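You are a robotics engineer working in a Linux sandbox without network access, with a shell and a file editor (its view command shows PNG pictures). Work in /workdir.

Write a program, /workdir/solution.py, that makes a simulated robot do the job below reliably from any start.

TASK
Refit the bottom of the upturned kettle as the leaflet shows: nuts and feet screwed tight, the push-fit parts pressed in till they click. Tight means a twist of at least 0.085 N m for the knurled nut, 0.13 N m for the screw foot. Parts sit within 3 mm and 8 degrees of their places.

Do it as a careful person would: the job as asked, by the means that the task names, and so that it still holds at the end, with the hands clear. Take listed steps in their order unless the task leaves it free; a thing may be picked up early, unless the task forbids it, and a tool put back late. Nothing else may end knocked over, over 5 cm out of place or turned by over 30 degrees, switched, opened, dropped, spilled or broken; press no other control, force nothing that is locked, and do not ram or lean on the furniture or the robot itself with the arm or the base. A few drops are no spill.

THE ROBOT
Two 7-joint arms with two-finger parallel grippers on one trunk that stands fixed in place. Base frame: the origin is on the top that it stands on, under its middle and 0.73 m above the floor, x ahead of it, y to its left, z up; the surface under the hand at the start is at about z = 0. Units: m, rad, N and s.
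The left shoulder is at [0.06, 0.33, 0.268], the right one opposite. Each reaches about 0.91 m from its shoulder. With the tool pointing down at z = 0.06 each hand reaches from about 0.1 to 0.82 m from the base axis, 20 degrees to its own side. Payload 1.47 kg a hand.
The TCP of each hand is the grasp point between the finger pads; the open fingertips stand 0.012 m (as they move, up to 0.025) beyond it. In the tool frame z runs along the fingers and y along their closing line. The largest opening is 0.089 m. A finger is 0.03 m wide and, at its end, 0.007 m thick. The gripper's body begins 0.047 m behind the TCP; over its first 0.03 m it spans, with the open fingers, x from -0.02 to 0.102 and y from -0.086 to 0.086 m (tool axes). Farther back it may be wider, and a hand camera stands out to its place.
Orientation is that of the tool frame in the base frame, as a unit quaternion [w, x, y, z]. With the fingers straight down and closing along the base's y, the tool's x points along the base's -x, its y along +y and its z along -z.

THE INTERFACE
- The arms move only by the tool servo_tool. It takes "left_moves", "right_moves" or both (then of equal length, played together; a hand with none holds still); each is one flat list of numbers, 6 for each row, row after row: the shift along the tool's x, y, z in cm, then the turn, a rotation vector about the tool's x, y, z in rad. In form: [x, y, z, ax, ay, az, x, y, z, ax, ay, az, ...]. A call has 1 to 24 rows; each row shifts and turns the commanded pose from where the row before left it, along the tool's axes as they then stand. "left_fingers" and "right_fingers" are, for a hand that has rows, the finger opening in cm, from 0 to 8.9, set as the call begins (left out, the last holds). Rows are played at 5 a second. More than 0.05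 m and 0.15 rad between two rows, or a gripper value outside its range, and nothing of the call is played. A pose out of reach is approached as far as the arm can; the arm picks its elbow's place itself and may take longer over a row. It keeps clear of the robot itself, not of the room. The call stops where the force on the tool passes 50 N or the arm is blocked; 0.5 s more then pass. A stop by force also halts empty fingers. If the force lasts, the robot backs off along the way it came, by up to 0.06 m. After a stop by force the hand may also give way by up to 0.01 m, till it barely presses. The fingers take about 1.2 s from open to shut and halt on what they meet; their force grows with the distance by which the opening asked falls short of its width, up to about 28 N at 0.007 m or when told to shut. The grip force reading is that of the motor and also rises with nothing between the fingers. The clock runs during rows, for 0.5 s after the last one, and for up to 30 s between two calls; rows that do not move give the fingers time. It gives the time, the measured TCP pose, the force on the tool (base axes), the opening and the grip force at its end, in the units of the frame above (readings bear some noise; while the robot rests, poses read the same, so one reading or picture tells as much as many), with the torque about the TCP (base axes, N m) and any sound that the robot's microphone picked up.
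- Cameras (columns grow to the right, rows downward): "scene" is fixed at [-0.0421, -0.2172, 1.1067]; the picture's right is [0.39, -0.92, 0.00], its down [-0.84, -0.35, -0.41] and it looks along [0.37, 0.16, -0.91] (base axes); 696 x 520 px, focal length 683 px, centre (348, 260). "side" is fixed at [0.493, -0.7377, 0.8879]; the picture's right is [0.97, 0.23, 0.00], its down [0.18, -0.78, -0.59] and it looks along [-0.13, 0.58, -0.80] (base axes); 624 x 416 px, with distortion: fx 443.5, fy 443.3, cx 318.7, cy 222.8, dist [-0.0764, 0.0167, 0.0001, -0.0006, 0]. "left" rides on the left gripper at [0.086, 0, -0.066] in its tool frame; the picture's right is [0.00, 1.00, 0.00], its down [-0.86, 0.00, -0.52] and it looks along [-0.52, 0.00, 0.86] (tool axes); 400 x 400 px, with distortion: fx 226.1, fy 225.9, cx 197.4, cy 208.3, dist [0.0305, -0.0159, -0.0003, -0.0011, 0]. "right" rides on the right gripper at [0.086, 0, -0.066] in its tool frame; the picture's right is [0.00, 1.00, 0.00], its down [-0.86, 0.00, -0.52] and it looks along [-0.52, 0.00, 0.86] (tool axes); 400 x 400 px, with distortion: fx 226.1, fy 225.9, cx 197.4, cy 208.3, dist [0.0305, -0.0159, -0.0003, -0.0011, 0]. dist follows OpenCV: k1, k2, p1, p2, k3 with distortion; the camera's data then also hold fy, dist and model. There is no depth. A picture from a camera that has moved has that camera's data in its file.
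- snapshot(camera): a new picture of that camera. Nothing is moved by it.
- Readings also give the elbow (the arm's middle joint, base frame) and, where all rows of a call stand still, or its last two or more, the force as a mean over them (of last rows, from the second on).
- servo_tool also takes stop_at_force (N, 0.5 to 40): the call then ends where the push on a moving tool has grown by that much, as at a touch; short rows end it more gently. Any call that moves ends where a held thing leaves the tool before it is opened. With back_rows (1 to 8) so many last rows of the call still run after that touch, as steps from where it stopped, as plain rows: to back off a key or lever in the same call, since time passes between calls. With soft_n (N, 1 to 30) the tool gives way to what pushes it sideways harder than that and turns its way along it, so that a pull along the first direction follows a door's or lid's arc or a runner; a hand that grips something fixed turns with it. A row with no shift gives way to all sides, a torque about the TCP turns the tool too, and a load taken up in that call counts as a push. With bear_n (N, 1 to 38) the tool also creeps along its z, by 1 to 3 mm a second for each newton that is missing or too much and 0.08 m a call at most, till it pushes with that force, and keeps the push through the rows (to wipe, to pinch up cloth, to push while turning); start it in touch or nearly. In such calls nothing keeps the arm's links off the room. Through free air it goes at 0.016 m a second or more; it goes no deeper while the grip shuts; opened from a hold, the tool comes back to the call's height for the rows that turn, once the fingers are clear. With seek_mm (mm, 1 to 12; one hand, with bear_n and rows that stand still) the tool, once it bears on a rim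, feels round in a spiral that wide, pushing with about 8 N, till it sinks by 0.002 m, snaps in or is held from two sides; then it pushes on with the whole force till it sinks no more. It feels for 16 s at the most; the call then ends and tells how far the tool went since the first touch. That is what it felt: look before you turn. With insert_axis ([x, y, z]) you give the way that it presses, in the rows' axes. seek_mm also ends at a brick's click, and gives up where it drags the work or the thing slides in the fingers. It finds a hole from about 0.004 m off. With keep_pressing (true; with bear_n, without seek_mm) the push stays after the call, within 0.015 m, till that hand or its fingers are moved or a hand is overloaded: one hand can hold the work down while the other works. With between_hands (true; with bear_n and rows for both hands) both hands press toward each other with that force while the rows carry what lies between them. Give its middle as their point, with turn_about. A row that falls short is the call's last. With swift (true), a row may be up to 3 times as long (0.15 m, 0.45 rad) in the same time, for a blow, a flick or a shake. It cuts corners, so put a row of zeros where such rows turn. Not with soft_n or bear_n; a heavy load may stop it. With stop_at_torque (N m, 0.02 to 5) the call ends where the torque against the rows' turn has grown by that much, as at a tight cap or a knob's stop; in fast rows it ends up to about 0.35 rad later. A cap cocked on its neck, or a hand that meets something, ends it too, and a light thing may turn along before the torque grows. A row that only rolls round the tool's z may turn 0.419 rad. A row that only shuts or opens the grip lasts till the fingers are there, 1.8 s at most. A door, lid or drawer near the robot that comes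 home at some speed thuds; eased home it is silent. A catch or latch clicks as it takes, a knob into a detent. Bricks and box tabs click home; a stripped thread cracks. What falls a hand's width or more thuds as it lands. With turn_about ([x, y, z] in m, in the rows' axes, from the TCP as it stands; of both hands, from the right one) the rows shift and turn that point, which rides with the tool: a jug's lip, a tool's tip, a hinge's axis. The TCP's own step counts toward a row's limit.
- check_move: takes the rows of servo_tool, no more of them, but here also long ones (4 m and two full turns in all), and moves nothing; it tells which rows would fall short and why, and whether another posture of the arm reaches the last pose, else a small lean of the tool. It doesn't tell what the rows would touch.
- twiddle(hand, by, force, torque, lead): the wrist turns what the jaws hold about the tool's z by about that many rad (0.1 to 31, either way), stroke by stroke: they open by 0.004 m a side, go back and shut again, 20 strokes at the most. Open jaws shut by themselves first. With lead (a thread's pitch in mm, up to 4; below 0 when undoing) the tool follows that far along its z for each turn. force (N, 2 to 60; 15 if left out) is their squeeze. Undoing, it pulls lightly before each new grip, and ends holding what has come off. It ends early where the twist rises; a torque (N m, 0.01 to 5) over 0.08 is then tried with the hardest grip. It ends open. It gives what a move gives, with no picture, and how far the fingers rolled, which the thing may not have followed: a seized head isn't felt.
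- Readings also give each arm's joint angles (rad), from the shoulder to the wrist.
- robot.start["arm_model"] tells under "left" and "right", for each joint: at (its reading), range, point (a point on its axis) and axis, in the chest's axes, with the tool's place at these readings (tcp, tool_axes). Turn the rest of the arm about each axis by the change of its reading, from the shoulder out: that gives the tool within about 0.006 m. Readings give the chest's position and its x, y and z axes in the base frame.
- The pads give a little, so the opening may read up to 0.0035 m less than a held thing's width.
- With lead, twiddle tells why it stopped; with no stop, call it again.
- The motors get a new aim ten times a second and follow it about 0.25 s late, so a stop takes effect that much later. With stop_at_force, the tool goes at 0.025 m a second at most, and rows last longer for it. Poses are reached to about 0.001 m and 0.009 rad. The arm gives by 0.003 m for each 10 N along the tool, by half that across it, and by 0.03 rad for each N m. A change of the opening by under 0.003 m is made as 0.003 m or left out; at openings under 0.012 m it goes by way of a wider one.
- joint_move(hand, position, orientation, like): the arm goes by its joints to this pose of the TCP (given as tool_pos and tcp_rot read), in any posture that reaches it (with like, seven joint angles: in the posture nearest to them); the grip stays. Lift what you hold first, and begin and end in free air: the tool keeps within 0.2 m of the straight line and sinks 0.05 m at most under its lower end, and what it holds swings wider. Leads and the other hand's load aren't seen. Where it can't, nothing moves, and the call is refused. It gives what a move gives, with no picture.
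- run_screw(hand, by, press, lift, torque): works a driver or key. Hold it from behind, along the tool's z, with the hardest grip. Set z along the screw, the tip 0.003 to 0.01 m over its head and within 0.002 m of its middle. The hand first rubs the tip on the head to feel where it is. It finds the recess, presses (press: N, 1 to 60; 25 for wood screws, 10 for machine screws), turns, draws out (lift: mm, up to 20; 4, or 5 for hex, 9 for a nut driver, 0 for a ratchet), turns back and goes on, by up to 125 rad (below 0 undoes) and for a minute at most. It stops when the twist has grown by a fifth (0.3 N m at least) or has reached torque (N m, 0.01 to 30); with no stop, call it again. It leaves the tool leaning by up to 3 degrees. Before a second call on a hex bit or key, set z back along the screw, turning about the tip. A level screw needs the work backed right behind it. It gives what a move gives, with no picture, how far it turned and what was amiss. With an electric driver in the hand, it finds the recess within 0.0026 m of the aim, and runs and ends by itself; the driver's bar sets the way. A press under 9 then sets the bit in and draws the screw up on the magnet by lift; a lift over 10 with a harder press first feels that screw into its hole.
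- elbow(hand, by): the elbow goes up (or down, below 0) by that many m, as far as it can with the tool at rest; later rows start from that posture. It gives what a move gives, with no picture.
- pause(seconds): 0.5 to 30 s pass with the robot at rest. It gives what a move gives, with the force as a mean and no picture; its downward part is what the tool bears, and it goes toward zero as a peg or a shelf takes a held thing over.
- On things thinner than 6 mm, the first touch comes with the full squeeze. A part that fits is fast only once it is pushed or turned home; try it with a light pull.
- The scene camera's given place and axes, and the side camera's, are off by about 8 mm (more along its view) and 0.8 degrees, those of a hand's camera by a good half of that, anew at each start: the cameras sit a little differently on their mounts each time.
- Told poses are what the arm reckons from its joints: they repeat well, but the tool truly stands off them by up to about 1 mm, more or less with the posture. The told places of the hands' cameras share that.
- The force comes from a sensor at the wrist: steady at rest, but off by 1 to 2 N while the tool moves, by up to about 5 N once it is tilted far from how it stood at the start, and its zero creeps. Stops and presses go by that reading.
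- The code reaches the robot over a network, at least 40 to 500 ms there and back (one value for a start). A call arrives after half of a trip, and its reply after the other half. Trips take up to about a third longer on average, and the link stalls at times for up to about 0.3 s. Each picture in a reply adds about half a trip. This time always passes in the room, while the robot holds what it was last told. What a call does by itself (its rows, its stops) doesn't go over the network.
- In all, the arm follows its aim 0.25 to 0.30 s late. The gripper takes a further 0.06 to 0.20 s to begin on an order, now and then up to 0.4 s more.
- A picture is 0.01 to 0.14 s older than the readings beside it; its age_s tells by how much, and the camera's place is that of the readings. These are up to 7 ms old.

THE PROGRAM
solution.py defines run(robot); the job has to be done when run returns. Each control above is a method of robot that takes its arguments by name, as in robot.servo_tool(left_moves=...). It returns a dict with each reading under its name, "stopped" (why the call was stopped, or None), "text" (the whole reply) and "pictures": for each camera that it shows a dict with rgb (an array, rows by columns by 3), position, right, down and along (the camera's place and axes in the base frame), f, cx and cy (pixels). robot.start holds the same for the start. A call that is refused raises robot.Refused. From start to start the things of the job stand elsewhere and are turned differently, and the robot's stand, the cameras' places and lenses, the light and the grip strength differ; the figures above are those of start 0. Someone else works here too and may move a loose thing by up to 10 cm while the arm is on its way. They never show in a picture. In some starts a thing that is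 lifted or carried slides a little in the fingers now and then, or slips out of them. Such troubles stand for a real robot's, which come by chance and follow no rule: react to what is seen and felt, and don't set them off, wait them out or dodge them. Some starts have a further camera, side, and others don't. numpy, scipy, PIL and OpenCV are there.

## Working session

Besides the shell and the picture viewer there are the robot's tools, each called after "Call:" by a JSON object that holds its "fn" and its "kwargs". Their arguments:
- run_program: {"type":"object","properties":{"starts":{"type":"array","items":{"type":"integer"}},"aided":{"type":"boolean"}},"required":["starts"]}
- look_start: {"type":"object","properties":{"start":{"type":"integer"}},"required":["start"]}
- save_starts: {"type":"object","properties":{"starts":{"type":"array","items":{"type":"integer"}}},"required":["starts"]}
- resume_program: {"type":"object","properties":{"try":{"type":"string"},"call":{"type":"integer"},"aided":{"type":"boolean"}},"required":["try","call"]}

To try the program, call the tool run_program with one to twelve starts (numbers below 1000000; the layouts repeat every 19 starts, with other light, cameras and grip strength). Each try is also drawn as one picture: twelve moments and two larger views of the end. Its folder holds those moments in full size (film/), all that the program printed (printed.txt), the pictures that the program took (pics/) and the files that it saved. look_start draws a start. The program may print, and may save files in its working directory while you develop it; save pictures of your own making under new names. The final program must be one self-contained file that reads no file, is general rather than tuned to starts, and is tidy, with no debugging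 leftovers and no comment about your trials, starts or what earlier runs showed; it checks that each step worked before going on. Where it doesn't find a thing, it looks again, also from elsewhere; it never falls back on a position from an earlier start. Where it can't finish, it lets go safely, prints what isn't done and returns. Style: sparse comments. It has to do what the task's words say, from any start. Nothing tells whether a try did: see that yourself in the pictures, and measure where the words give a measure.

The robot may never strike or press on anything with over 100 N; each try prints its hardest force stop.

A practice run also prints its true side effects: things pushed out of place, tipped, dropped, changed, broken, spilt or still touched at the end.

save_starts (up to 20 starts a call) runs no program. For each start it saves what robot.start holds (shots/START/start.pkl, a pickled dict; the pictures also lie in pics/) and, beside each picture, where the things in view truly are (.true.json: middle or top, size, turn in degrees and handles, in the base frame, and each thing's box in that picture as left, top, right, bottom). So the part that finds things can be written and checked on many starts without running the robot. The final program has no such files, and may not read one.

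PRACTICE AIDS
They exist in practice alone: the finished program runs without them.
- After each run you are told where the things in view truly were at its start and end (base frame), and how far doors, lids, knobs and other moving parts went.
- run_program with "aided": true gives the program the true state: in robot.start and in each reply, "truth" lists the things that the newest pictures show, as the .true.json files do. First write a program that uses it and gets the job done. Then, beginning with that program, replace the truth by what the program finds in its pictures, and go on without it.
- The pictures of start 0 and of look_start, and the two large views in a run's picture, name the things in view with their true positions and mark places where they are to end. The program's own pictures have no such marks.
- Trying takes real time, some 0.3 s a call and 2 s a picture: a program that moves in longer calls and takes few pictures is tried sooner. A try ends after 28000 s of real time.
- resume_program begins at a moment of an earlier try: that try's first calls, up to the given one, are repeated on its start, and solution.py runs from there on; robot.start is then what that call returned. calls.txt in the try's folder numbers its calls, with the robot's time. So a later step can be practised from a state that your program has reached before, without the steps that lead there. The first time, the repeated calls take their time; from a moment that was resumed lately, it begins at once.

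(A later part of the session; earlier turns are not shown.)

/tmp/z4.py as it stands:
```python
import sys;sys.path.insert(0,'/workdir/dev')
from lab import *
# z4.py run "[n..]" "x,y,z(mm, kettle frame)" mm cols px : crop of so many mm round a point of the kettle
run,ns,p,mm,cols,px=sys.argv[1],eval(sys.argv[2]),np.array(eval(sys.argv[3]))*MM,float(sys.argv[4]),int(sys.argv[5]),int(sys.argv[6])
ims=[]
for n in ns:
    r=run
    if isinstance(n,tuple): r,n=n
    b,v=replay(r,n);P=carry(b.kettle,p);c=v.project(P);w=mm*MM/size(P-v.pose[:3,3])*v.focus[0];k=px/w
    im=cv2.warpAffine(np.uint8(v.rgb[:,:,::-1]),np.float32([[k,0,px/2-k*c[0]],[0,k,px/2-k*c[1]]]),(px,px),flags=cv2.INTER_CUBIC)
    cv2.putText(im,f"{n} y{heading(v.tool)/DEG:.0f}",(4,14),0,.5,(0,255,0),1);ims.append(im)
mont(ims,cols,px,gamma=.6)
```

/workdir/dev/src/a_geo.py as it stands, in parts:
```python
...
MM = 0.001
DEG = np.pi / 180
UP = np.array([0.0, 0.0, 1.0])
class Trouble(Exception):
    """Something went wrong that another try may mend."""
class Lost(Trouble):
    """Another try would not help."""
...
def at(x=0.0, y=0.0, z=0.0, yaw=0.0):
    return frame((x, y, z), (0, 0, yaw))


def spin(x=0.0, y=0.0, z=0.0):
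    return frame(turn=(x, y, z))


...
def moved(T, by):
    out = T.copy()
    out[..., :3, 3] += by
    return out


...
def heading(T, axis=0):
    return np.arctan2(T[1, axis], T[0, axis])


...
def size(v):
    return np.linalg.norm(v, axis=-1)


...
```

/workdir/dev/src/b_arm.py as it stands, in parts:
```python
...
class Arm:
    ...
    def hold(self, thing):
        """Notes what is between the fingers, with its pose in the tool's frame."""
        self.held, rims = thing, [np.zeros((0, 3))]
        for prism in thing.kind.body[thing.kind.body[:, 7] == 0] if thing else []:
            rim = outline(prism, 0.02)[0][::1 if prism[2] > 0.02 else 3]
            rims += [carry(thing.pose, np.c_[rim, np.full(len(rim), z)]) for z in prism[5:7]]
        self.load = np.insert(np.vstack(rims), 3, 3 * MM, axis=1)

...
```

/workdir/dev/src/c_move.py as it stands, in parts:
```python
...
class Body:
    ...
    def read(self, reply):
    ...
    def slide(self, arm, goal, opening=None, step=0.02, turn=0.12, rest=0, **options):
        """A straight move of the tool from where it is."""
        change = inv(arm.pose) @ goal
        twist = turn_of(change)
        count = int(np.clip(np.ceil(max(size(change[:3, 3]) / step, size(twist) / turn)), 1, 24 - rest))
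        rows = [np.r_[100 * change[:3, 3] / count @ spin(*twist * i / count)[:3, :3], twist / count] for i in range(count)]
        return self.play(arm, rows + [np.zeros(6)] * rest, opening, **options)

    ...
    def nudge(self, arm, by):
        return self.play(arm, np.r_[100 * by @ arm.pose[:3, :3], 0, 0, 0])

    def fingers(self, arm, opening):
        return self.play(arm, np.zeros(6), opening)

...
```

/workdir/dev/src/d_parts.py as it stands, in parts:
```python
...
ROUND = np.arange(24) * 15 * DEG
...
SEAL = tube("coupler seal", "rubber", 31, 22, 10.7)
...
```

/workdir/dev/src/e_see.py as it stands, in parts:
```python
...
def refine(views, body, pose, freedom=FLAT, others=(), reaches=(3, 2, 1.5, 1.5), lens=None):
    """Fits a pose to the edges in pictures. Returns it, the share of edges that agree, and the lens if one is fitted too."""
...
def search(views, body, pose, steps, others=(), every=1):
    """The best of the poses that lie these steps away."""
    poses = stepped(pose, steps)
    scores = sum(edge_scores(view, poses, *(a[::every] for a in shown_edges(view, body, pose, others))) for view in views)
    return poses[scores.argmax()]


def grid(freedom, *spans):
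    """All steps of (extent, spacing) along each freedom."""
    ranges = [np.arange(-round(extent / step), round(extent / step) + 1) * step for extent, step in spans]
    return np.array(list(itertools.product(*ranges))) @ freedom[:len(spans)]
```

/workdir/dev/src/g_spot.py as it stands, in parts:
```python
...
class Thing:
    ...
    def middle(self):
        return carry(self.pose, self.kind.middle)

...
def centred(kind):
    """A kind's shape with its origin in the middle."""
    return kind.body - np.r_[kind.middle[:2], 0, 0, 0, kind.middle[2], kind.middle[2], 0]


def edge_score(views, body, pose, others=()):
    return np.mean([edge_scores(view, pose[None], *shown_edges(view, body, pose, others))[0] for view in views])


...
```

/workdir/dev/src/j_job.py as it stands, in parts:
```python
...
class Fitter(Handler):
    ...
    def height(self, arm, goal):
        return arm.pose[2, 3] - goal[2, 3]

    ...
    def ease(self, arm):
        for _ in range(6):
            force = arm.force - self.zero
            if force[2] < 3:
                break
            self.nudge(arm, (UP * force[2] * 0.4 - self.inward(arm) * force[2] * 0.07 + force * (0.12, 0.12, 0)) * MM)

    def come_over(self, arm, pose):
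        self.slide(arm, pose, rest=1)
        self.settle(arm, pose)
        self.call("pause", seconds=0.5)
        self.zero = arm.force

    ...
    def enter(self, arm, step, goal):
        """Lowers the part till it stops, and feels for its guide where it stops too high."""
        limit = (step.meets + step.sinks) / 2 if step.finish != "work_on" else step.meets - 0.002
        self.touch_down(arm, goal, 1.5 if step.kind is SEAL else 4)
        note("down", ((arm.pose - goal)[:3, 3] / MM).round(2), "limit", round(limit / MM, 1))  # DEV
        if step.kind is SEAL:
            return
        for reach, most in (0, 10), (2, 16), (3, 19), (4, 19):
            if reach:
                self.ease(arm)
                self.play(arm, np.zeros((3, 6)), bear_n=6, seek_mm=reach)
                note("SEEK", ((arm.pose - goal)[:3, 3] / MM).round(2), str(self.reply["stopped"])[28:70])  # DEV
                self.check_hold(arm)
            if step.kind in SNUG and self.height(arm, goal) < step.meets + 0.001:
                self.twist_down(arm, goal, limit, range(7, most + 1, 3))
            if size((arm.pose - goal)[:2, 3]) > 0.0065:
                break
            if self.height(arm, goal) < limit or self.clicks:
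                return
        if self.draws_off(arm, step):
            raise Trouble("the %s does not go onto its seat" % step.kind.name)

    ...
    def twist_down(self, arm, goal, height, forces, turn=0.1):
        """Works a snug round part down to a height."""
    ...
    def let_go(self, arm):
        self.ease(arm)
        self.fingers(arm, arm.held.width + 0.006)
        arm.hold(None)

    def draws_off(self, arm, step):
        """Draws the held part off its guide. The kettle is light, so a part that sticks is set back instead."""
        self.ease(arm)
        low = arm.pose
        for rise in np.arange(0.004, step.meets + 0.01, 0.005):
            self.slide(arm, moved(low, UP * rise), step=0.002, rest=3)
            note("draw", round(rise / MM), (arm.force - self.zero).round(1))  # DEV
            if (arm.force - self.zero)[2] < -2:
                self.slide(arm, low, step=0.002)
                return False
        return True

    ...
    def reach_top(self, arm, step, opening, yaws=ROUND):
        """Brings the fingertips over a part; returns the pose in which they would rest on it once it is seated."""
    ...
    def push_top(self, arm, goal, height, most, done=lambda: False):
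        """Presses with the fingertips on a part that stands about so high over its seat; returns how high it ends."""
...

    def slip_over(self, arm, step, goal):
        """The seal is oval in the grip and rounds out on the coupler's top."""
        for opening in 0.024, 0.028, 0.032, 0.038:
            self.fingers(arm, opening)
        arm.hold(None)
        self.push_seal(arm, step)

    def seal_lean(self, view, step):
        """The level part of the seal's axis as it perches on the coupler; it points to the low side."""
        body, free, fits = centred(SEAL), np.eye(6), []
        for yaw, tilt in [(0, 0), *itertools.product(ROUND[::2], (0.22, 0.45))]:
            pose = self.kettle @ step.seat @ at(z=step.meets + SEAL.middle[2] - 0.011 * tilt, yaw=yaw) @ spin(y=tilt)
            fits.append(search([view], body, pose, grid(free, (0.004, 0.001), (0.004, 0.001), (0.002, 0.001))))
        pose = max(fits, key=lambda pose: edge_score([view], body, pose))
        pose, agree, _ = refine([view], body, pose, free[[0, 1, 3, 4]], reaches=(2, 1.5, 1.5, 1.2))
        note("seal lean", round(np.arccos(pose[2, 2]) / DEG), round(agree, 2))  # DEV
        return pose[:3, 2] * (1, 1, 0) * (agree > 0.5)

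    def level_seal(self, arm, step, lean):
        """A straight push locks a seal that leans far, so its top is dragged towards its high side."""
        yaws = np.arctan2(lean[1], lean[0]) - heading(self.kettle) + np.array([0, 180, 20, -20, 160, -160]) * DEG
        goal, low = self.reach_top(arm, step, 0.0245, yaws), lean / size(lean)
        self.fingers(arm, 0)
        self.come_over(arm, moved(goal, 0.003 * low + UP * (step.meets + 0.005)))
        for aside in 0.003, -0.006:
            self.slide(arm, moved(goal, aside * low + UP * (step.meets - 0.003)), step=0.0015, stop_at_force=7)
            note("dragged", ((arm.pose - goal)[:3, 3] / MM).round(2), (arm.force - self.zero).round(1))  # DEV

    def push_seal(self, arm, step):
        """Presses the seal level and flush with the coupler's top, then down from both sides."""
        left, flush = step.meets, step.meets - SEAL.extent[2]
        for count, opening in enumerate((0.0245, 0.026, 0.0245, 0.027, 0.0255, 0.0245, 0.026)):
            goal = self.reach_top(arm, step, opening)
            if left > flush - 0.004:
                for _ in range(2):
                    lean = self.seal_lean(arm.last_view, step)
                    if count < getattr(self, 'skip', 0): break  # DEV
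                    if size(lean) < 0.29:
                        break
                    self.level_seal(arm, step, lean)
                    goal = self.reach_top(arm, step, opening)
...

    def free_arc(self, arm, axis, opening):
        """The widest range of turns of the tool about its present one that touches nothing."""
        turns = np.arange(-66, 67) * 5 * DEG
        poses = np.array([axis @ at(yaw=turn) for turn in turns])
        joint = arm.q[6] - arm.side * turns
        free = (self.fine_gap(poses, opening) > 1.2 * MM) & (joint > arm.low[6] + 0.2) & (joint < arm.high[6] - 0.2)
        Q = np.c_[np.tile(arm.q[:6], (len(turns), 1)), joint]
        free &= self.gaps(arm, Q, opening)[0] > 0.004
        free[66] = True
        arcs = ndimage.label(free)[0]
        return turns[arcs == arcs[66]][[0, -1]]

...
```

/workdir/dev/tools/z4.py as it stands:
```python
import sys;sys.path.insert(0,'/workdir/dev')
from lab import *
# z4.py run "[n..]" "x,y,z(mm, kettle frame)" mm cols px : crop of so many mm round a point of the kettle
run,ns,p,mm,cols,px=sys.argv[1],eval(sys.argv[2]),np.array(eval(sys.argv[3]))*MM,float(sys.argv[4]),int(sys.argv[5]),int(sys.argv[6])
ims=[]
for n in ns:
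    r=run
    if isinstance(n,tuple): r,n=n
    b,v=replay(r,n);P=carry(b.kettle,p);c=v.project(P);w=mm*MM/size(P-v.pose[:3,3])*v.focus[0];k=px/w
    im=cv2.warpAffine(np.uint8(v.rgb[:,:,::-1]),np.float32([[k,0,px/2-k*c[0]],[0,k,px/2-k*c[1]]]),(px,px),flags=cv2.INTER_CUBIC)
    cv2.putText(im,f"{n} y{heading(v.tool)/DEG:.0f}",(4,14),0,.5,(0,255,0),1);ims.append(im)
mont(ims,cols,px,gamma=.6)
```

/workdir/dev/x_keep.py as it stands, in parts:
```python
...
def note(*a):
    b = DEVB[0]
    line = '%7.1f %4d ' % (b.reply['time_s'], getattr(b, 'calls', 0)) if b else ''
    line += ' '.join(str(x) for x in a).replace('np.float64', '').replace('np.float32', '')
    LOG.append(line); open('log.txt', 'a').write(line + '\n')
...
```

```bash
cd /workdir && python3 - <<'E'
s=open('dev/src/j_job.py').read()
a=s.index('    def slip_over'); b=s.index('    def free_arc')
new='''    def slip_over(self, arm, step, goal):
        """The seal is oval in the grip and rounds out on the coupler's top."""
        held = arm.held
        for opening in 0.024, 0.028, 0.032, 0.038:
            self.fingers(arm, opening)
        arm.hold(None)
        self.push_seal(arm, step, held)

    def perch(self, view, step):
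        """The pose of the seal's middle as it perches on the coupler."""
        body, free, fits = centred(SEAL), np.eye(6), []
        for yaw, tilt in [(0, 0), *itertools.product(ROUND[::2], (0.22, 0.45))]:
            pose = self.kettle @ step.seat @ at(z=step.meets + SEAL.middle[2] - 0.011 * tilt, yaw=yaw) @ spin(y=tilt)
            fits.append(search([view], body, pose, grid(free, (0.004, 0.001), (0.004, 0.001), (0.002, 0.001))))
        pose = max(fits, key=lambda pose: edge_score([view], body, pose))
        pose, agree, _ = refine([view], body, pose, free[[0, 1, 3, 4]], reaches=(2, 1.5, 1.5, 1.2))
        note("seal lean", round(np.arccos(pose[2, 2]) / DEG), round(agree, 2))  # DEV
        return pose if agree > 0.5 else fits[0]

    def lift_seal(self, arm, step, held, perch):
        """A push would wedge a seal that leans far, so it is taken by its two level sides and fitted anew."""
        yaws = np.arctan2(perch[1, 2], perch[0, 2]) - heading(self.kettle) + np.array([0, 180, 15, -15, 165, -165]) * DEG
        goal = self.reach_top(arm, step, 0.0245, yaws)
        goal = moved(goal, (perch - goal)[:3, 3] * (1, 1, 0) + UP * (step.meets - SEAL.extent[2] - 0.003))
        self.fingers(arm, 0.042)
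        self.come_over(arm, moved(goal, UP * 0.02))
        self.slide(arm, goal, step=0.004, stop_at_force=5)
        self.fingers(arm, 0.0235)
        arm.hold(held)
        if self.draws_off(arm, 0.012):
            self.fingers(arm, 0.02)
            raise Trouble("the seal perched askew")
        self.let_go(arm)

    def push_seal(self, arm, step, held):
        """Presses the seal level and flush with the coupler's top, then down from both sides."""
        left, flush = step.meets, step.meets - SEAL.extent[2]
        for count, opening in enumerate((0.0245, 0.026, 0.0245, 0.027, 0.0255, 0.0245, 0.026)):
            goal = self.reach_top(arm, step, opening)
            if left > flush - 0.004:
                perch = self.perch(arm.last_view, step)
                if perch[2, 2] < np.cos(17.5 * DEG):
                    self.lift_seal(arm, step, held, perch)
                    goal = self.reach_top(arm, step, opening)
                self.fingers(arm, 0.014)
                self.push_top(arm, goal, step.meets, 0)
                self.twist_down(arm, goal, flush + 0.001, (4, 5, 6, 7, 8, 10, 13, 16, 20, 24)[:5 + count], 0.35)
                self.ease(arm)
                left = self.height(arm, goal)
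                note("flat", round(left / MM, 1))  # DEV
                if left > flush + 0.0025:
                    continue
                self.slide(arm, moved(goal, UP * (left + 0.005)))
                self.fingers(arm, opening)
            left = self.push_top(arm, goal, left, 26, lambda: arm.opening < opening - 0.002)
            self.fingers(arm, 0.037)
            if left < -0.006:
                raise Trouble("the seal is not on the coupler")
            if left < (0.0015 if count else 0.0007):
                return
        raise Lost("the seal does not go down")

'''
s=s[:a]+new+s[b:]
s=s.replace("def draws_off(self, arm, step):","def draws_off(self, arm, height):").replace("np.arange(0.004, step.meets + 0.01, 0.005)","np.arange(0.004, height + 0.01, 0.005)").replace("self.draws_off(arm, step)","self.draws_off(arm, step.meets)")
open('dev/src/j_job.py','w').write(s)
E
python3 dev/res.py 041_start101 134 'held = Thing(SEAL, inv(next(fitting_grasps(step)).pose), 1); held.width = 0.031
try:
    self.push_seal(arm, step, held)
except Trouble as t:
    note("TROUBLE", t); self.look(arm); self.fit(step)
self.look(arm)'
```

```text
[' 1704.4 1052 [v134 right real 1700 cpu 190]\n']
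```

Call:
{"fn": "resume_program", "kwargs": {"try": "041_start101", "call": 1052, "aided": true}}

```text
start 101: the program ran to its end; ended at 2126 s after 323 calls; force stops 0; side effects: none; picture: runs/048_start101/film.png
truly, at the start (base frame, m): thermal cut-out middle [0.192, 0.22, 0.007], turned -143.0 degrees; kettle control middle [0.528, 0.249, 0.015], turned 102.0 degrees; ceramic spacer middle [0.272, -0.109, 0.007], turned 6.0 degrees; ceramic spacer middle [0.51, 0.11, 0.007], turned 155.0 degrees; steam pipe middle [0.448, 0.221, 0.013], turned 33.0 degrees; coupler seal middle [0.347, -0.137, 0.006], turned 173.0 degrees; bottom cover middle [0.472, -0.375, 0.022], turned -154.0 degrees; knurled nut middle [0.472, 0.134, 0.006], turned -18.0 degrees; knurled nut middle [0.283, 0.174, 0.006], turned 18.0 degrees; red link middle [0.503, 0.348, 0.006], turned -15.0 degrees; blue link middle [0.321, -0.047, 0.006], turned -103.0 degrees; pilot light middle [0.213, 0.058, 0.006], turned 21.0 degrees; switch arm middle [0.576, 0.15, 0.005], turned -82.0 degrees; switch paddle middle [0.22, -0.197, 0.006], turned -80.0 degrees; screw foot middle [0.261, -0.265, 0.007], turned 20.0 degrees; screw foot middle [0.296, -0.165, 0.007], turned 150.0 degrees
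truly, at the end (base frame, m): 
Not done: coupler seal, switch arm, bottom cover, screw foot, screw foot, screw foot, switch paddle, vent cap
sim 2126 real 599 cpu 15 seeks 0
```

```bash
cd /workdir && grep -v "kettle" runs/048_start101/log.txt | cut -c1-140 | head -60; cat dev/src/h_scene.py
```

```text
 1706.0    2 [v001 left real 2 cpu 0]
 1707.5    4 [v002 right real 3 cpu 0]
 1712.2    9 [v003 right real 7 cpu 1]
 1712.2    9 seal lean 21 0.7
 1718.8   14 [v004 right real 13 cpu 2]
 1730.3   21 draw 4 [ 0.1  0.  -5.7]
 1738.3   28 [v005 right real 37 cpu 2]
 1747.7   35 top [ 0.57  0.15 26.24]
 1747.7   35 top pressed 26.24 [-0.5 -0.2  0.5] 14.1
 1748.7   36 work 4 [ 0.57  0.15 26.04] [-0.6 -0.4  2.2]
 1750.2   37 work 5 [-0.23 -0.05 25.94] [-2.1 -1.8  4.9]
 1751.8   38 work 6 [-0.03  0.15 25.84] [-2.1 -2.5  5.4]
 1753.4   39 work 7 [-0.13  0.55 25.64] [-2.9 -2.   7.3]
 1754.9   40 work 8 [-0.23  0.95 25.64] [-2.7 -1.9  7.8]
 1758.4   43 flat 25.9
 1765.3   48 [v006 right real 80 cpu 3]
 1765.3   48 seal lean 25 0.74
 1772.0   53 [v007 right real 86 cpu 4]
 1783.3   60 draw 4 [ 0.1 -0.2 -5.7]
 1792.0   67 [v008 right real 112 cpu 5]
 1801.4   74 top [-0.16  0.44 26.09]
 1801.4   74 top pressed 26.09 [-0.3 -0.2  0.8] 13.6
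 1802.4   75 work 4 [-0.16  0.44 25.99] [-0.5 -0.2  2.2]
 1804.0   76 work 5 [-0.36  0.24 25.89] [-1.5  0.6  4.3]
 1805.8   77 work 6 [ 0.74  0.24 25.79] [1.1 1.  4.7]
 1808.3   79 work 7 [ 0.64  0.64 25.49] [-1.3  1.2  7.2]
 1809.9   80 work 8 [ 1.24  0.74 25.49] [-0.4  0.4  8. ]
 1811.5   81 work 10 [ 1.34  0.84 25.19] [0.5 0.3 9.3]
 1815.9   85 flat 26.0
 1821.3   90 [v009 right real 161 cpu 5]
 1821.3   90 seal lean 32 0.62
 1828.2   95 [v010 right real 167 cpu 6]
 1841.7  104 draw 4 [ 0.   0.1 -5.7]
 1850.9  111 [v011 right real 192 cpu 7]
 1857.3  115 top [ 0.54 -0.48 21.44]
 1857.3  115 top pressed 21.44 [ 1.7 -0.2 -0.2] 14.1
 1859.3  117 work 4 [ 0.64 -0.48 21.74] [ 0.8 -0.1  4.2]
 1861.0  118 work 5 [ 0.84  0.22 20.64] [2.7 1.  3.3]
 1862.5  119 work 6 [ 0.84  0.42 20.24] [2.3 1.9 4.4]
 1865.0  121 work 7 [ 1.14  0.32 19.84] [1.4 0.6 6.5]
 1866.6  122 work 8 [ 2.14 -0.28 19.54] [ 0.8 -0.9  7.8]
 1869.2  124 work 10 [ 1.44  0.52 19.14] [ 0.5 -0.2  9.9]
 1873.2  127 work 13 [ 1.64  1.62 17.64] [ 0.4  0.7 12.7]
 1876.7  130 flat 17.2
 1877.8  131 STOPPED stopped in row 1 (right hand): the held thing left the tool; the commanded pose is now the measured one [0.344, 0.017, 
 1882.0  135 [v012 right real 244 cpu 8]
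 1882.0  135 seal lean 33 0.8
 1893.9  140 [v013 right real 251 cpu 9]
 1908.1  149 draw 4 [ 0.2 -0.1 -5.5]
 1915.8  156 [v014 right real 273 cpu 9]
 1921.9  160 top [ 0.9   0.54 25.23]
 1921.9  160 top pressed 25.23 [0.  0.1 0.4] 13.6
 1923.9  162 work 4 [ 0.7   0.14 25.03] [-0.7  0.7  4.2]
 1925.4  163 work 5 [ 0.3   0.84 24.33] [-0.7  1.   5. ]
 1927.0  164 work 6 [ 1.5   1.04 23.83] [1.2 1.7 4.8]
 1929.4  166 work 7 [ 0.8   0.94 21.73] [-1.1  0.7  6. ]
 1933.0  169 work 8 [ 0.5   1.54 19.73] [-1.1  1.8  7. ]
 1936.1  171 work 10 [ 1.9   1.44 18.93] [0.1 1.1 8.2]
 1938.6  173 work 13 [ 1.9   1.14 18.43] [ 0.6  0.  11.3]
 1942.3  176 work 16 [ 2.8   1.44 18.13] [-1.1 -1.2 16.3]


# ---------------------------------------------------------------- knowing the workplace

EYE_AXIS = np.array([-0.5176, 0.0, 0.8556])
ALIKE = {VENT: SPACER, FOOT: SPACER, PADDLE: RED_LINK}
LOW_THINGS = (at(), shape(slab(4000, 4000, -100, 34)))


def eye_pose(target, distance, yaw, tilt):
    """The tool pose from which the hand's camera looks at a target; at a tilt of 31 degrees it looks straight down."""
    T = at(*target, yaw) @ spin(y=tilt) @ DOWN
    return moved(T, -T[:3, :3] @ (EYE_AXIS * distance + CAMERA))


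def family(thing):
    return ALIKE.get(thing.kind, thing.kind)


def confusable(one, other):
    """Whether two sightings are of the same thing."""
    small, large = sorted([one, other], key=lambda thing: max(thing.kind.extent))
    if family(one) is family(other):
        return size((one.middle - other.middle)[:2]) < 0.008 + 0.3 * max(large.kind.extent)
    return family(small).paint in large.kind.paints and clearance([large.solid], small.middle[None, None], 0.0)[0] < 0.004


class Scene(Body):
    """What is known of the room, the kettle and the parts, and the looking that keeps it up to date."""

    def __init__(self, robot):
        super().__init__(robot)
        self.kettle = None
        self.leaflet = None
        self.sought = None
        self.refuted = []
        self.walls = []
        self.loose = []
        self.fitted = []
        x, y = np.mgrid[0:0.8:0.02, -0.56:0.57:0.02]
        self.cells = np.c_[x.ravel(), y.ravel(), 0 * x.ravel()]
        self.seen = np.zeros(len(self.cells), bool)
        self.bare = np.zeros(len(self.cells), bool)

    def solids(self):
        return [(self.kettle, KETTLE_HULL), LOW_THINGS] + [thing.solid for thing in self.known(COVER)]

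    def known(self, kind):
        return sorted([thing for thing in self.loose if thing.kind is kind], key=lambda thing: -thing.trust)

    def assembly(self):
        """The kettle's top with the parts fitted so far, as one shape."""
        kinds = [step.kind for step in self.fitted]
        covered = COVER in kinds
        shown = self.fitted[kinds.index(SWITCH_ARM):] if covered else self.fitted
        bodies = [step.kind.body + np.r_[step.seat[:2, 3], 0, 0, 0, step.seat[2, 3], step.seat[2, 3], 0] for step in shown[::-1]]
        return np.vstack(bodies + [KETTLE[[0, -3, -2, -1]] if covered else KETTLE])

    def arm_solids(self):
        out = []
        for arm in self.arms:
            centres = arm.link_centres(arm.chain(arm.q[None]))[0] / MM
            out.append((at(), shape(*[disc(2 * r, max(z - r, 0), z + r, x, y) for (x, y, z), r in zip(centres, LINKS[:, 4])], disc(140, 0, 14, *arm.base[:2] / MM))))
        return out

    def view(self, arm, picture):
        view = View(picture, arm.lens, hand_solids(arm))
        view.arm, view.tool = arm, arm.pose
        view.robot = self.arm_solids() + [(self.other(arm).pose, shape(slab(150, 180, -160, 25, 35)))]
        view.held = [(arm.pose @ arm.held.pose, arm.held.kind.body)] if arm.held else []
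        arm.last_view = view
        return view

    def look(self, arm):
        self.call("pause", seconds=0.5)
        reply = self.robot.snapshot(camera=arm.name)
        keep(self, arm, reply)  # DEV
        return self.view(arm, reply["pictures"][arm.name])

    def go(self, arm, goal, posture=None):
        self.park(self.other(arm))
        self.travel(arm, goal, posture)

    def map_room(self, views, margin):
        masks = [~view.shadow(view.screens + view.robot + [(self.kettle, KETTLE_BULK)], int(4 + margin / MM)) for view in views]
        self.leaflet = spot_leaflet(views[:4], masks[:4])
        face = self.leaflet @ LEAFLET_LEAN
        self.walls = spot_walls(views, [mask & ~view.shadow([(face, LEAFLET)], 6) for view, mask in zip(views, masks)], self.leaflet)
        extra = margin / MM
        self.room = CAMERA_STAND + [
            (face, shape(slab(60, 436 + 2 * extra, 0, 308 + extra, 27 - extra))), (self.leaflet, shape(slab(140, 436, 0, 130, 140))),
            *[(wall, shape(slab(1000, 4000, 0, 2000, 485 - extra))) for wall in self.walls]]
        self.plan_parking()

    def get_bearings(self):
        """Finds the kettle and the room from where the hands stand, then learns where the cameras sit."""
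        views = [self.view(arm, self.robot.start["pictures"][arm.name]) for arm in self.arms]
        for arm in self.arms:
            q = np.r_[arm.q[:6], wrap(arm.q[6] + 80 * DEG)]
            q[6] = np.clip(q[6], arm.low[6] + 0.1, arm.high[6] - 0.1)
            self.swing(arm, q, arm.pose @ inv(arm.tool(arm.q[None])[0]) @ arm.tool(q[None])[0])
            views.append(self.look(arm))
        fits = []
        for view in views[1], views[0], views[3], views[2]:
            fits.append(spot_kettle(view))
            if fits[-1][1] > 0.6:
                break
        pose, agree = max(fits, key=lambda fit: fit[1])
        if agree < 0.3:
            raise Trouble("the kettle is not to be seen")
        self.kettle = at(*pose[:2, 3], KETTLE_TOP, heading(pose))
        self.map_room(views, 0.018)
        for arm in self.arms:
            views += self.calibrate(arm)
        for view in views:
            view.pose = view.told @ view.arm.lens
        self.map_room(views, 0.0)
        return views

    def calibrate(self, arm):
        views, fits, yaws = [], [], []
        for distance, tilt in [(0.19, 0), (0.19, 31), (0.19, 0), (0.24, 15), (0.2, 20), (0.2, 0), (0.21, 31), (0.22, 10)]:
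            goals = [eye_pose(self.kettle[:3, 3], distance, yaw, tilt * DEG) for yaw in ROUND[::2]]
            Q, costs = self.postures(arm, goals)
            for yaw in yaws:
                costs += 2 * np.maximum(np.cos(ROUND[::2] - yaw) + 0.3, 0) ** 2
            costs[self.gaps(arm, Q)[1] < 0.018] = np.inf
            best = costs.argmin()
            if not np.isfinite(costs[best]):
                continue
            self.go(arm, goals[best], Q[best])
            view = self.look(arm)
            fit, agree = match_kettle(view, self.kettle, 0.028)
            note("CAL", arm.name, round(ROUND[::2][best] / DEG), (fit[:3, 3] / MM).round(1), round(heading(fit) / DEG, 1), round(agree, 2))  # DEV
            if agree > 0.45:
                views.append(view)
                fits.append(fit)
                yaws.append(ROUND[::2][best])
            if len(views) >= 4:
                kettle, agree, lens = fit_lens(views, fits)
                note("LENS", arm.name, (lens[:3, 3] / MM).round(2), (turn_of(lens) / DEG).round(2), (kettle[:3, 3] / MM).round(2), round(heading(kettle) / DEG, 2), round(agree, 2))  # DEV
                if agree > 0.5:
                    self.kettle, arm.lens = kettle, lens
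                    return views
        raise Trouble("the %s camera does not show the kettle well" % arm.name)

    def table_mask(self, view):
        """The pixels in which nothing hides the table."""
        standing = [(self.kettle, KETTLE_HULL), (self.leaflet @ LEAFLET_LEAN, LEAFLET), (self.leaflet, shape(slab(160, 430, 0, 2, 78)))]
        hidden = view.shadow(view.screens + view.robot + view.held, 5) | view.shadow(CAMERA_STAND + standing, 3)
        rows, columns = np.indices(hidden.shape)
        points = view.on_level(np.dstack([columns, rows]), 0).reshape(hidden.shape + (3,))
        for wall in self.walls:
            hidden |= carry(inv(wall), points)[..., 0] > -0.004
        return ~hidden & (size(points - view.pose[:3, 3]) < 0.62)

    def well_seen(self, view, points):
        way = view.pose[:3, 3] - points
        return view.holds(view.project(points), 14) & (size(way) < 0.43) & (way[:, 2] > 0.66 * size(way))

    def in_reach(self, points):
        reach = np.minimum(*[size((points - arm.base)[:, :2]) for arm in self.arms])
        free = clearance(self.room + [(self.kettle, KETTLE_BULK)], (points * (1, 1, 0) + 0.005 * UP)[:, None], 0.0)
        return (reach > 0.085) & (reach < 0.72) & (points[:, 0] > -0.005) & (free > 0.004)

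    def scan(self, view):
        """Brings the list of loose things up to date with a picture; returns the things that it shows."""
        clear = self.table_mask(view)
        if clear.mean() < 0.04:
            return []
        found = self.scan_cover(view, clear)
        clear &= ~view.shadow([thing.solid for thing in self.known(COVER)], 4)
        if clear.mean() < 0.02:
            return found
        evidence = Evidence(view, clear)
        bare = np.float32(evidence.filled < -0.5)
        pixels, shown = view.project(self.cells), self.well_seen(view, self.cells)
        shown &= sample(cv2.erode(np.float32(clear), np.ones((7, 7))), pixels) > 0.5
        self.seen |= shown
        self.bare[shown] = sample(cv2.blur(bare, (11, 11)), pixels[shown]) > 0.85

        def gone(thing):
            """Whether bare table shows in its place, or this picture should show it better than the one that did."""
            spots, distance = view.project(thing.filling()), size(thing.middle - view.pose[:3, 3])
            if thing.kind is COVER or distance > 0.45:
                return False
            open_share, bare_share = (np.mean(sample(mask, spots) * view.holds(spots, 8)) for mask in (np.float32(clear), bare))
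            return bare_share > 0.7 or open_share > 0.99 and thing.trust < 0.45 * min(1, 0.2 / distance)

        covers = [thing.solid for thing in self.known(COVER)]
        earlier = [thing for thing in self.loose if not gone(thing) and (thing.kind is COVER or clearance(covers, thing.middle[None, None], 0.0)[0] > 0)]
        for thing in evidence.things(self.sought):
            distance = size(thing.middle - view.pose[:3, 3])
            thing.trust *= min(1, 0.2 / distance)
            thing.evidence = [evidence] if distance < CLOSE else []
            thing.doubtful = thing.trust < 0.16
            if thing.doubtful and (thing.kind is not self.sought or any(size(thing.middle - place) < 0.015 for place in self.refuted)):
                continue
            if not self.in_reach(thing.middle[None])[0]:
                continue
            same = [old for old in earlier if confusable(old, thing)]
            plain = thing.trust > 0.4 or thing.trust > 0.22 and all(old.kind is thing.kind for old in same)
            if thing.evidence and plain or all(thing.weight > old.weight for old in same):
                earlier = [old for old in earlier if old not in same]
                found.append(thing)
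        self.loose = earlier + [thing for thing in found if thing not in earlier]
        note("scan", [(t.kind.name, (t.middle / MM).round().tolist(), round(float(t.trust), 2)) for t in found])  # DEV
        return found

    def scan_cover(self, view, clear):
        if any(step.kind is COVER for step in self.fitted) or any(arm.held and arm.held.kind is COVER for arm in self.arms):
            return []

        def share_shown(pose):
            rim = view.project(carry(pose, np.c_[0.07 * np.cos(ROUND), 0.07 * np.sin(ROUND), 0.035 + 0 * ROUND]))
            return np.mean(sample(np.float32(clear), rim) * view.holds(rim))

        pose, agree = spot_cover(view, clear)
        cover = Thing(COVER, pose, agree * share_shown(pose) * (agree > 0.5))
        for old in self.known(COVER):
            if cover.trust > 0.35 or cover.trust > old.trust or (share_shown(old.pose) > 0.55 and apart(old.pose, pose) > 0.02):
                self.loose.remove(old)
        if cover.trust < 0.15 or self.known(COVER):
            return []
        self.loose.append(cover)
        return [cover]

    def survey(self, enough, distance=0.3, near=None):
        """Looks at the table, or at the part of it near a given place, the largest unseen piece first."""
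        wanted = self.in_reach(self.cells)
        worth = wanted * (1.0 if near is None else np.interp(size((self.cells - near)[:, :2]), (0.04, 0.13, 0.17), (6, 1, 0)))
        if not worth.any():
            return
        plans = []
        for arm in self.arms:
            targets = self.cells[self.random.choice(len(worth), 110, p=worth / worth.sum())]
            goals = [eye_pose(target, distance, self.random.uniform(0, 2 * np.pi), self.random.choice([10, 31]) * DEG) for target in targets]
            Q, costs = self.postures(arm, goals)
            costs[self.gaps(arm, Q)[1] < 0.025] = np.inf
            for goal, q, cost in zip(goals, Q, costs):
                if cost < 3:
                    view = copy.copy(arm.last_view)
                    view.pose = goal @ inv(view.tool) @ view.pose
                    view.screens = [(goal, view.screens[0][1])]
                    shown = wanted & self.well_seen(view, self.cells)
                    shown[shown] = view.sees(self.cells[shown] + 0.003 * UP, self.room[:3] + [(self.kettle, KETTLE_HULL)])
                    plans.append((arm, goal, q, cost, shown))
        last = None
        while plans and not enough():
            gains = [worth[shown & ~self.seen].sum() * (1 if arm is last else 0.6) / (1 + 0.3 * cost) for arm, _, _, cost, shown in plans]
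            last, goal, q, _, shown = plans.pop(int(np.argmax(gains)))
            note("SURVEY", last.name, (shown & ~self.seen).sum(), "left", (wanted & ~self.seen).sum(), len(plans))  # DEV
            if worth[shown & ~self.seen].sum() < 4:
                break
            try:
                self.go(last, goal, q)
            except Trouble:
                continue
            self.scan(self.look(last))
            worth = worth * np.where(shown, 0.4, 1)

    def look_round(self, thing):
        """Goes to where a thing shows from another side."""
        eyes = [evidence.view.pose[:3, 3] for evidence in thing.evidence] + thing.eyes
        options = []
        for arm in [thing.evidence[-1].view.arm] if thing.evidence else self.arms:
            goals = np.array([eye_pose(thing.middle, distance, yaw, tilt * DEG) for yaw in ROUND[::2]
                              for distance, tilt in ((0.165, 0), (0.175, 20), (0.19, 45), (0.19, -12))])
            Q, costs = self.postures(arm, goals, 0.04)
            costs[self.hand_gap(arm, goals, 0.04) < 0.01] = np.inf
            for goal, q, cost in zip(goals, Q, costs):
                eye = carry(goal, CAMERA)
                if np.isfinite(cost) and not blocked(KETTLE_HULL, carry(inv(self.kettle), thing.middle[None]), carry(inv(self.kettle), eye))[0]:
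                    options.append((cost + sum(40 * max(0.13 - size(eye - other), 0) for other in eyes), arm, goal, q))
        if not options:
            self.dismiss(thing)
            raise Trouble("no good view of the %s" % thing.kind.name)
        _, arm, goal, q = min(options, key=lambda option: option[0])
        thing.eyes.append(carry(goal, CAMERA))
        self.fingers(arm, 0.04)
        self.go(arm, goal, q)
        return arm

    def dismiss(self, thing):
        self.loose = [old for old in self.loose if old is not thing]
        self.refuted.append(thing.middle)

    def check_alike(self, kind):
        """Looks closely at what may have been mistaken for something else from afar."""
        alike = [thing for thing in self.loose if ALIKE.get(kind, kind) is family(thing) and not thing.measured]
        needed = [step.kind for step in STEPS[len(self.fitted):]]
        for thing in sorted(alike, key=lambda thing: (needed.count(thing.kind) - len(self.known(thing.kind)), thing.trust)):
            if not self.known(kind) and thing in self.loose:
                self.examine(self.look_round(thing), thing)

    def find(self, kind, near=None):
        for distance, place in [(0.23, near)] * (near is not None) + [(0.3, None), (0.3, None), (0.2, None)]:
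            if place is None:
                self.check_alike(kind)
            if not self.known(kind):
                self.sought, self.seen[:] = kind, False
                self.survey(lambda: self.known(kind), distance, place)
        if not self.known(kind):
            raise Lost("no %s is to be seen" % kind.name)
        return self.known(kind)[0]

    def examine(self, arm, thing):
        """Takes a close look at a thing; returns it as it is now, or None where it is no longer there."""
        view = self.look(arm)
        found = [new for new in self.scan(view) if family(new) is family(thing)]
        new = min(found, key=lambda new: size(new.middle - thing.middle), default=None)
        if new is None or size(new.middle - thing.middle) > 0.012 + 0.3 * max(thing.kind.extent):
            if thing in self.loose and thing.misses < 2 and new is None:
                thing.misses += 1
                thing.doubtful = not thing.measured
                return thing
            self.dismiss(thing)
            return None
        self.loose = [old for old in self.loose if old is not thing or old is new]
        if new.kind is COVER:
            new.pose = sharpen([view], COVER, new.pose, 0.0015)
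        elif new.evidence:
            others = [old.solid for old in self.loose if old is not new and old.kind is not COVER]
            new.propped = clearance(others, new.filling()[None], 0.0)[0] < 1.5 * MM
            if size(new.middle - thing.middle) < 0.014:
                new.evidence = [old for old in thing.evidence if old.view.arm is arm and apart(old.view.pose, view.pose) > 0.04][-2:] + new.evidence
                new.rivals += [thing] * thing.expected
            decide(new)
        new.measured = True
        return new if new.kind is thing.kind else None

    def track_kettle(self, view, span=0.004):
        """Measures the kettle anew, since it is loose in its cradle."""
        body = self.assembly()
        pose = search([view], body, self.kettle, grid(FLAT, (span, 0.001), (span, 0.001), (8 * span, 0.016)), view.held, every=2)
        pose, agree, _ = refine([view], body, pose, others=view.held)
        note("kettle", (pose[:2, 3] / MM).round(2), round(heading(pose) / DEG, 2), round(agree, 2))  # DEV
        if agree > 0.33:
            self.kettle = pose
        elif span < 0.01:
            self.track_kettle(view, 0.012)
        else:
            raise Trouble("the kettle is not where it was")
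```

```bash
cd /workdir && for r in runs/040_* runs/041_*; do echo -n "$(basename $r) "; awk '/STEP coupler seal/{f=1} /STEP switch arm/{f=0} f&&/ (pick|over|down|top \[|flat)/{ $1="";$2=""; printf "%s |", $0}' $r/log.txt | cut -c1-260; echo; done | grep -v '^$' | sed 's/  */ /g; s/limit 25.3//; s/of 31.0 off//' | cut -c1-190; sed -n 15,24p runs/048_start101/calls_dev.txt | cut -c1-150
```

```text
040_start76 pick width 20.5  [ 0.1 -0.19 -0.28] | pick width 21.5 of 31.0 off [ 0.05 -0.11 -0.25] | pick width 20.1 of 31.0 off [ 0.75 0.35 -0.93] | over [ 0.73 -0.34 29.5 ] | down [ 0.43 -0
040_start78 pick width 21.9  [ 0.03 -0.28 -0.03] | over [-1.00e-02 2.90e-01 2.93e+01] | down [-0.11 0.19 27. ]  | top [ 0.89 0.21 22.64] | top [ 0.59 0.51 14.04] |
040_start79 pick width 22.1  [ 0.2 0.36 -0.13] | over [-0.08 -0.26 29.5 ] | down [ 0.22 0.04 23.9 ]  | top [ 0.16 0.22 24.94] | top [ 0.26 0.22 15.24] |
040_start80 pick width 22.0  [-0.04 -0.33 -1.33] | over [ 0.18 -0.17 29.5 ] | down [ 0.78 -0.07 24.1 ]  | top [-0.17 0.26 22.94] | top [-0.17 0.26 15.34] |
040_start81 pick width 22.0  [0.08 0.32 0.07] | over [-1.00e-02 -3.00e-01 2.91e+01] | down [ 0.09 -0.3 24.4 ]  | top [ 0.67 -0.22 22.24] | top [ 0.77 -0.42 14.34] |
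040_start83 pick width 21.2  [0.01 0.4 0.07] | over [ 0.3 0.24 29.5 ] | down [ 0. 0.44 24.8 ]  | top [ 0.98 0.34 25.24] | top [ 0.18 -0.26 14.54] |
040_start84 pick width 20.4  [-0.33 -0.33 -0.59] | pick width 21.6 of 31.0 off [ 0.18 -0.49 -0.43] | over [ 0.17 -0.35 28.6 ] | down [-0.43 -0.05 24.1 ]  | top [ 0.23 0.27 22.34] | top [-0.2
040_start85 pick width 21.3  [-0.24 0.08 0.07] | over [ 0.13 -0.38 29.4 ] | down [5.30e-01 2.00e-02 2.45e+01]  | top [ 0.93 0.04 24.14] | top [-0.07 -0.26 14.04] |
040_start87 pick width 20.8  [-0.19 1.02 -0.63] | over [ 2.00e-02 -1.50e-01 2.96e+01] | down [ 0.32 -0.05 24.4 ]  | top [ 0.43 0.42 24.44] | top [ 0.03 -0.08 13.74] |
040_start89 pick width 22.4  [ 0.28 0.1 -1.13] | over [ 0.1 -0.16 29.1 ] | down [ 0.3 -0.66 24. ]  | top [-0. 0.11 25.24] | top [ 0.3 -0.09 15.34] |
040_start92 pick width 22.0  [0.3 0.28 0.17] | over [ 0.29 -0.03 29.3 ] | down [ 0.19 0.07 24.3 ]  | top [ 0.18 -0.32 23.34] | top [ 0.58 0.38 14.94] | top [0.42 0.28 1.09] |
040_start93 pick width 21.6  [ 0.13 -1.01 -1.03] | over [-0.16 -0.26 29.49] | down [-0.26 0.04 23.59]  | top [ 0.2 -0.3 23.94] | top [ 0.5 -0.6 13.84] |
041_start100 pick width 21.3  [-0.06 1.02 -0.33] | over [-0.08 -0.06 29.5 ] | down [-0.08 0.24 24.4 ]  | top [ 0.47 0.22 20.94] | top [-0.03 0.12 14.24] |
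041_start101 pick width 21.6  [ 0.83 0.07 -0.74] | pick width 20.0 of 31.0 off [ 0.1 0.09 -0.13] | over [ 0.1 0.43 29.9 ] | down [ 0. -0.27 24.6 ]  | top [ 0.8 0.26 22.74] | top [-0.4 -0.34 
041_start104 pick width 21.7  [-0.05 -0.29 -1.03] | over [-0.25 -0.36 28.7 ] | down [ 0.15 -0.36 24.5 ]  | top [-0.45 -0.47 25.04] | top [-0.85 0.03 14.94] |
041_start105 
041_start107 pick width 20.0  [ 0.07 -0.36 -0.85] | pick width 21.6 of 31.0 off [-0.55 0.63 -0.31] | over [-0.29 -0.3 29.42] | down [ 0.31 -0.1 24.82]  | top [-0.09 0.56 22.54] | top [ 0.31 
041_start109 
041_start110 pick width 22.1  [-0.05 -0.14 0.17] | over [ 0.17 0.13 29.5 ] | down [ 0.47 0.23 24.7 ]  | top [ 0. -0.67 22.54] | top [ 0.2 0.03 13.74] |
041_start96 pick width 22.0  [ 0.82 -0.01 0.17] | over [-0.74 0.72 29. ] | down [-9.40e-01 2.00e-02 2.46e+01]  | top [ 0.49 0.22 25.34] | top [ 0.69 0.72 14.94] |
 1726.2   19 servo r p [452.6 -70.7 219.4] w 41.9 g 0.0 F [-0.6  1.   1.7] M [-0.19 -0.1  -0.02] {'stop_at_force': 5, 'right_moves': 6} | None | None
 1728.3   20 servo r p [452.8 -70.2 219.5] w 32.0 g 27.2 F [-0.4  1.7  1.5] M [-0.15 -0.12 -0.02] {'right_moves': 1, 'right_fingers': 2.35} | None | N
 1730.3   21 servo r p [452.4 -70.3 221.9] w 32.0 g 27.4 F [-0.5  0.7 -4.2] M [-0.13 -0.07 -0.02] {'right_moves': 6} | None | None
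 1731.5   22 servo r p [452.4 -70.1 220.5] w 32.0 g 27.9 F [-1.3  0.9 -0.8] M [-0.14 -0.08 -0.03] {'right_moves': 2} | None | None
 1732.8   23 servo r p [452.8 -70.3 221. ] w 36.8 g 0.1 F [-0.6  0.6  1.4] M [-0.15 -0.09 -0.02] {'right_moves': 1, 'right_fingers': 3.7} | None | Non
 1734.0   24 servo r p [452.4 -70.2 242.5] w 36.8 g 0.0 F [-0.6  0.7  1.2] M [-0.16 -0.09 -0.02] {'right_moves': 2} | None | None
 1735.4   25 servo r p [452.4 -70.2 242.3] w 24.8 g 0.1 F [-0.6  0.7  1.3] M [-0.15 -0.08 -0.02] {'right_moves': 1, 'right_fingers': 2.45} | None | No
 1737.1   26 joint r p [456.9 -70.5 257.8] w 24.8 g 0.1 F [-0.5  0.8  1.3] M [-0.17 -0.07 -0.02] {} | None | None
 1738.3   27 pause r p [456.8 -70.5 257.8] w 24.8 g 0.2 F [-0.4  0.8  1.3] M [-0.18 -0.06 -0.02] {'seconds': 0.5} | None | None
 1740.4   29 servo r p [456.9 -70.5 257.7] w 14.1 g 0.1 F [-0.5  0.9  1.3] M [-0.18 -0.08 -0.02] {'right_moves': 1, 'right_fingers': 1.4} | None | Non
```

```bash
cd /workdir && awk '$1>1680 && $1<1705' runs/041_start101/calls_dev.txt | cut -c1-190; python3 /tmp/z4.py 041_start101 "[132,133,134]" 0,0,50 90 3 350
```

```text
 1680.7 1031 joint r p [391.5 -28.2 308.3] w 20.0 g 6.1 F [-0.4  0.7  1.8] M [-0.15 -0.06 -0.02] {} | None | None
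 1681.9 1032 joint r p [456.6 -70.9 250.9] w 20.0 g 6.0 F [-0.6  0.7  1.7] M [-0.16 -0.09 -0.02] {} | None | None
 1683.1 1033 pause r p [456.1 -70.4 251.3] w 20.0 g 5.7 F [-0.6  0.6  1.7] M [-0.13 -0.1  -0.02] {'seconds': 0.5} | None | None
 1684.6 1035 servo r p [455.3 -70.3 238.2] w 20.0 g 5.4 F [-0.5  0.7  1.8] M [-0.15 -0.08 -0.01] {'right_moves': 1} | None | None
 1686.0 1036 pause r p [455.5 -70.4 238.5] w 20.0 g 5.9 F [-0.5  0.6  1.8] M [-0.12 -0.08 -0.02] {'seconds': 0.5} | None | None
 1687.7 1038 servo r p [455.8 -69.3 230.2] w 20.0 g 6.1 F [-0.5  0.5  1.9] M [-0.12 -0.07 -0.02] {'right_moves': 2} | None | None
 1688.8 1039 servo r p [455.7 -69.3 230.2] w 20.0 g 5.7 F [-0.6  0.5  1.9] M [-0.11 -0.09 -0.02] {'right_moves': 2} | None | None
 1690.0 1040 servo r p [456.5 -70.5 230.2] w 20.0 g 5.9 F [-0.7  0.6  1.8] M [-0.13 -0.1  -0.01] {'right_moves': 2} | None | None
 1691.2 1041 servo r p [456.  -69.4 231. ] w 20.0 g 5.5 F [-0.5  0.6  1.6] M [-0.14 -0.09 -0.03] {'right_moves': 2} | None | None
 1692.4 1042 pause r p [456.  -69.4 231. ] w 20.0 g 6.4 F [-0.5  0.6  1.6] M [-0.13 -0.09 -0.03] {'seconds': 0.5} | None | None
 1693.8 1043 servo r p [455.9 -70.1 225.7] w 17.9 g 4.3 F [-0.4  0.5  2.2] M [-0.11 -0.07 -0.02] {'stop_at_force': 1.5, 'right_moves': 11} | stopped in row 4 (right hand): the force on the t
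 1695.5 1044 servo r p [456.4 -69.9 225.7] w 23.2 g 0.3 F [-0.6 -0.1  2.3] M [-0.16 -0.06 -0.02] {'right_moves': 1, 'right_fingers': 2.4} | None | None
 1696.8 1045 servo r p [456.3 -69.8 225.6] w 28.0 g 0.0 F [-0.4  0.6  1.6] M [-0.14 -0.07 -0.02] {'right_moves': 1, 'right_fingers': 2.8} | None | None
 1698.3 1046 servo r p [456.4 -69.9 225.7] w 32.0 g 0.1 F [-0.4  0.7  1.6] M [-0.15 -0.06 -0.03] {'right_moves': 1, 'right_fingers': 3.2} | None | None
 1699.7 1047 servo r p [456.4 -69.9 225.7] w 38.1 g 0.1 F [-0.5  0.6  1.6] M [-0.14 -0.07 -0.01] {'right_moves': 1, 'right_fingers': 3.8} | None | None
 1700.7 1048 servo r p [455.8 -70.  242.3] w 38.1 g 0.1 F [-0.3  0.7  1.7] M [-0.15 -0.07 -0.02] {'right_moves': 1} | None | None
 1702.1 1049 servo r p [455.9 -69.9 242.2] w 24.0 g 0.1 F [-0.5  0.6  1.6] M [-0.13 -0.09 -0.03] {'right_moves': 1, 'right_fingers': 2.45} | None | None
 1703.3 1050 joint r p [455.6 -70.  258.3] w 24.0 g 0.2 F [-0.4  0.8  1.7] M [-0.17 -0.06 -0.02] {} | None | None
 1704.4 1051 pause r p [455.6 -70.  258.2] w 24.0 g 0.1 F [-0.5  0.6  1.6] M [-0.14 -0.08 -0.02] {'seconds': 0.5} | None | None
```

View /tmp/a.png

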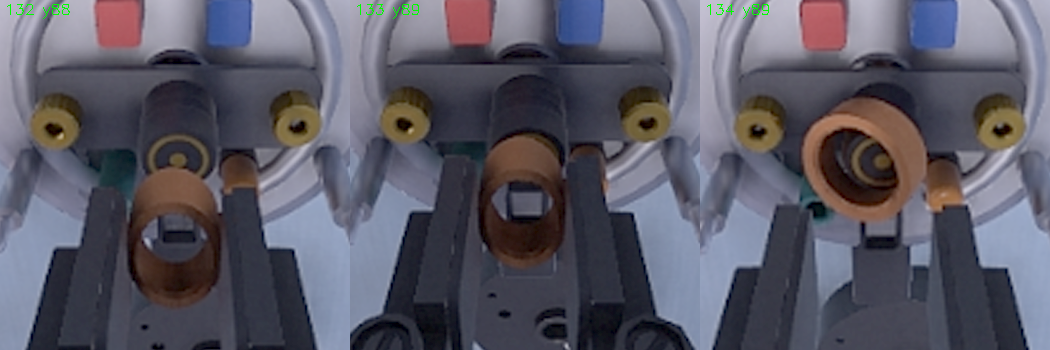

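```bash
cd /workdir && python3 - <<'E'
s=open('dev/src/j_job.py').read()
a=s.index('    def lift_seal'); b=s.index('                self.fingers(arm, 0.014)')
new='''    def level_seal(self, arm, step, perch):
        """A push would wedge a seal that leans far, so one finger strokes its low side up and inward."""
        low = perch[:3, 2] * (1, 1, 0) / size(perch[:2, 2])
        goal = self.reach_top(arm, step, 0.044, np.arctan2(low[1], low[0]) - heading(self.kettle) + np.array([75, 90, 105, -75, -90, -105]) * DEG)
        inward = goal[:3, 1] * -np.sign(goal[:3, 1] @ low)
        self.slide(arm, moved(goal, UP * 0.03))
        self.slide(arm, moved(goal, UP * 0.006), step=0.004, stop_at_force=5)
        self.come_over(arm, arm.pose)
        for _ in range(16):
            push, shift = (self.zero - arm.force) @ inward, (arm.pose - goal)[:3, 3] @ inward
            note("stroked", round(shift / MM, 1), round(self.height(arm, goal) / MM, 1), round(push, 1), (arm.force - self.zero).round(1), round(arm.opening / MM, 1))  # DEV
            room = (arm.opening - SEAL.extent[0]) / 2 + 0.0005 - shift
            if room < 0.0004 and push < 0.8 or self.height(arm, goal) > 0.021:
                break
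            self.nudge(arm, inward * min(room, (1.2 - 0.25 * push) * MM) + UP * 0.002 * (push > 0.8))
        self.slide(arm, moved(goal, UP * self.height(arm, goal)))

    def push_seal(self, arm, step):
        """Presses the seal level and flush with the coupler's top, then down from both sides."""
        left, flush = step.meets, step.meets - SEAL.extent[2]
        for count, opening in enumerate((0.0245, 0.026, 0.0245, 0.027, 0.0255, 0.0245, 0.026)):
            goal = self.reach_top(arm, step, opening)
            if left > flush - 0.004:
                for _ in range(3):
                    perch = self.perch(arm.last_view, step)
                    if count < getattr(self, 'skip', 0): break  # DEV
                    if perch[2, 2] > np.cos(16.5 * DEG):
                        break
                    self.level_seal(arm, step, perch)
                    goal = self.reach_top(arm, step, opening)
'''
s=s[:a]+new+s[b:]
s=s.replace("""        held = arm.held
        for opening in 0.024, 0.028""","""        for opening in 0.024, 0.028""").replace("self.push_seal(arm, step, held)","self.push_seal(arm, step)")
open('dev/src/j_job.py','w').write(s)
E
python3 dev/res.py 041_start101 134 'self.push_seal(arm, step)
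self.look(arm)'
```

```text
[' 1704.4 1052 [v134 right real 1700 cpu 190]\n']
```

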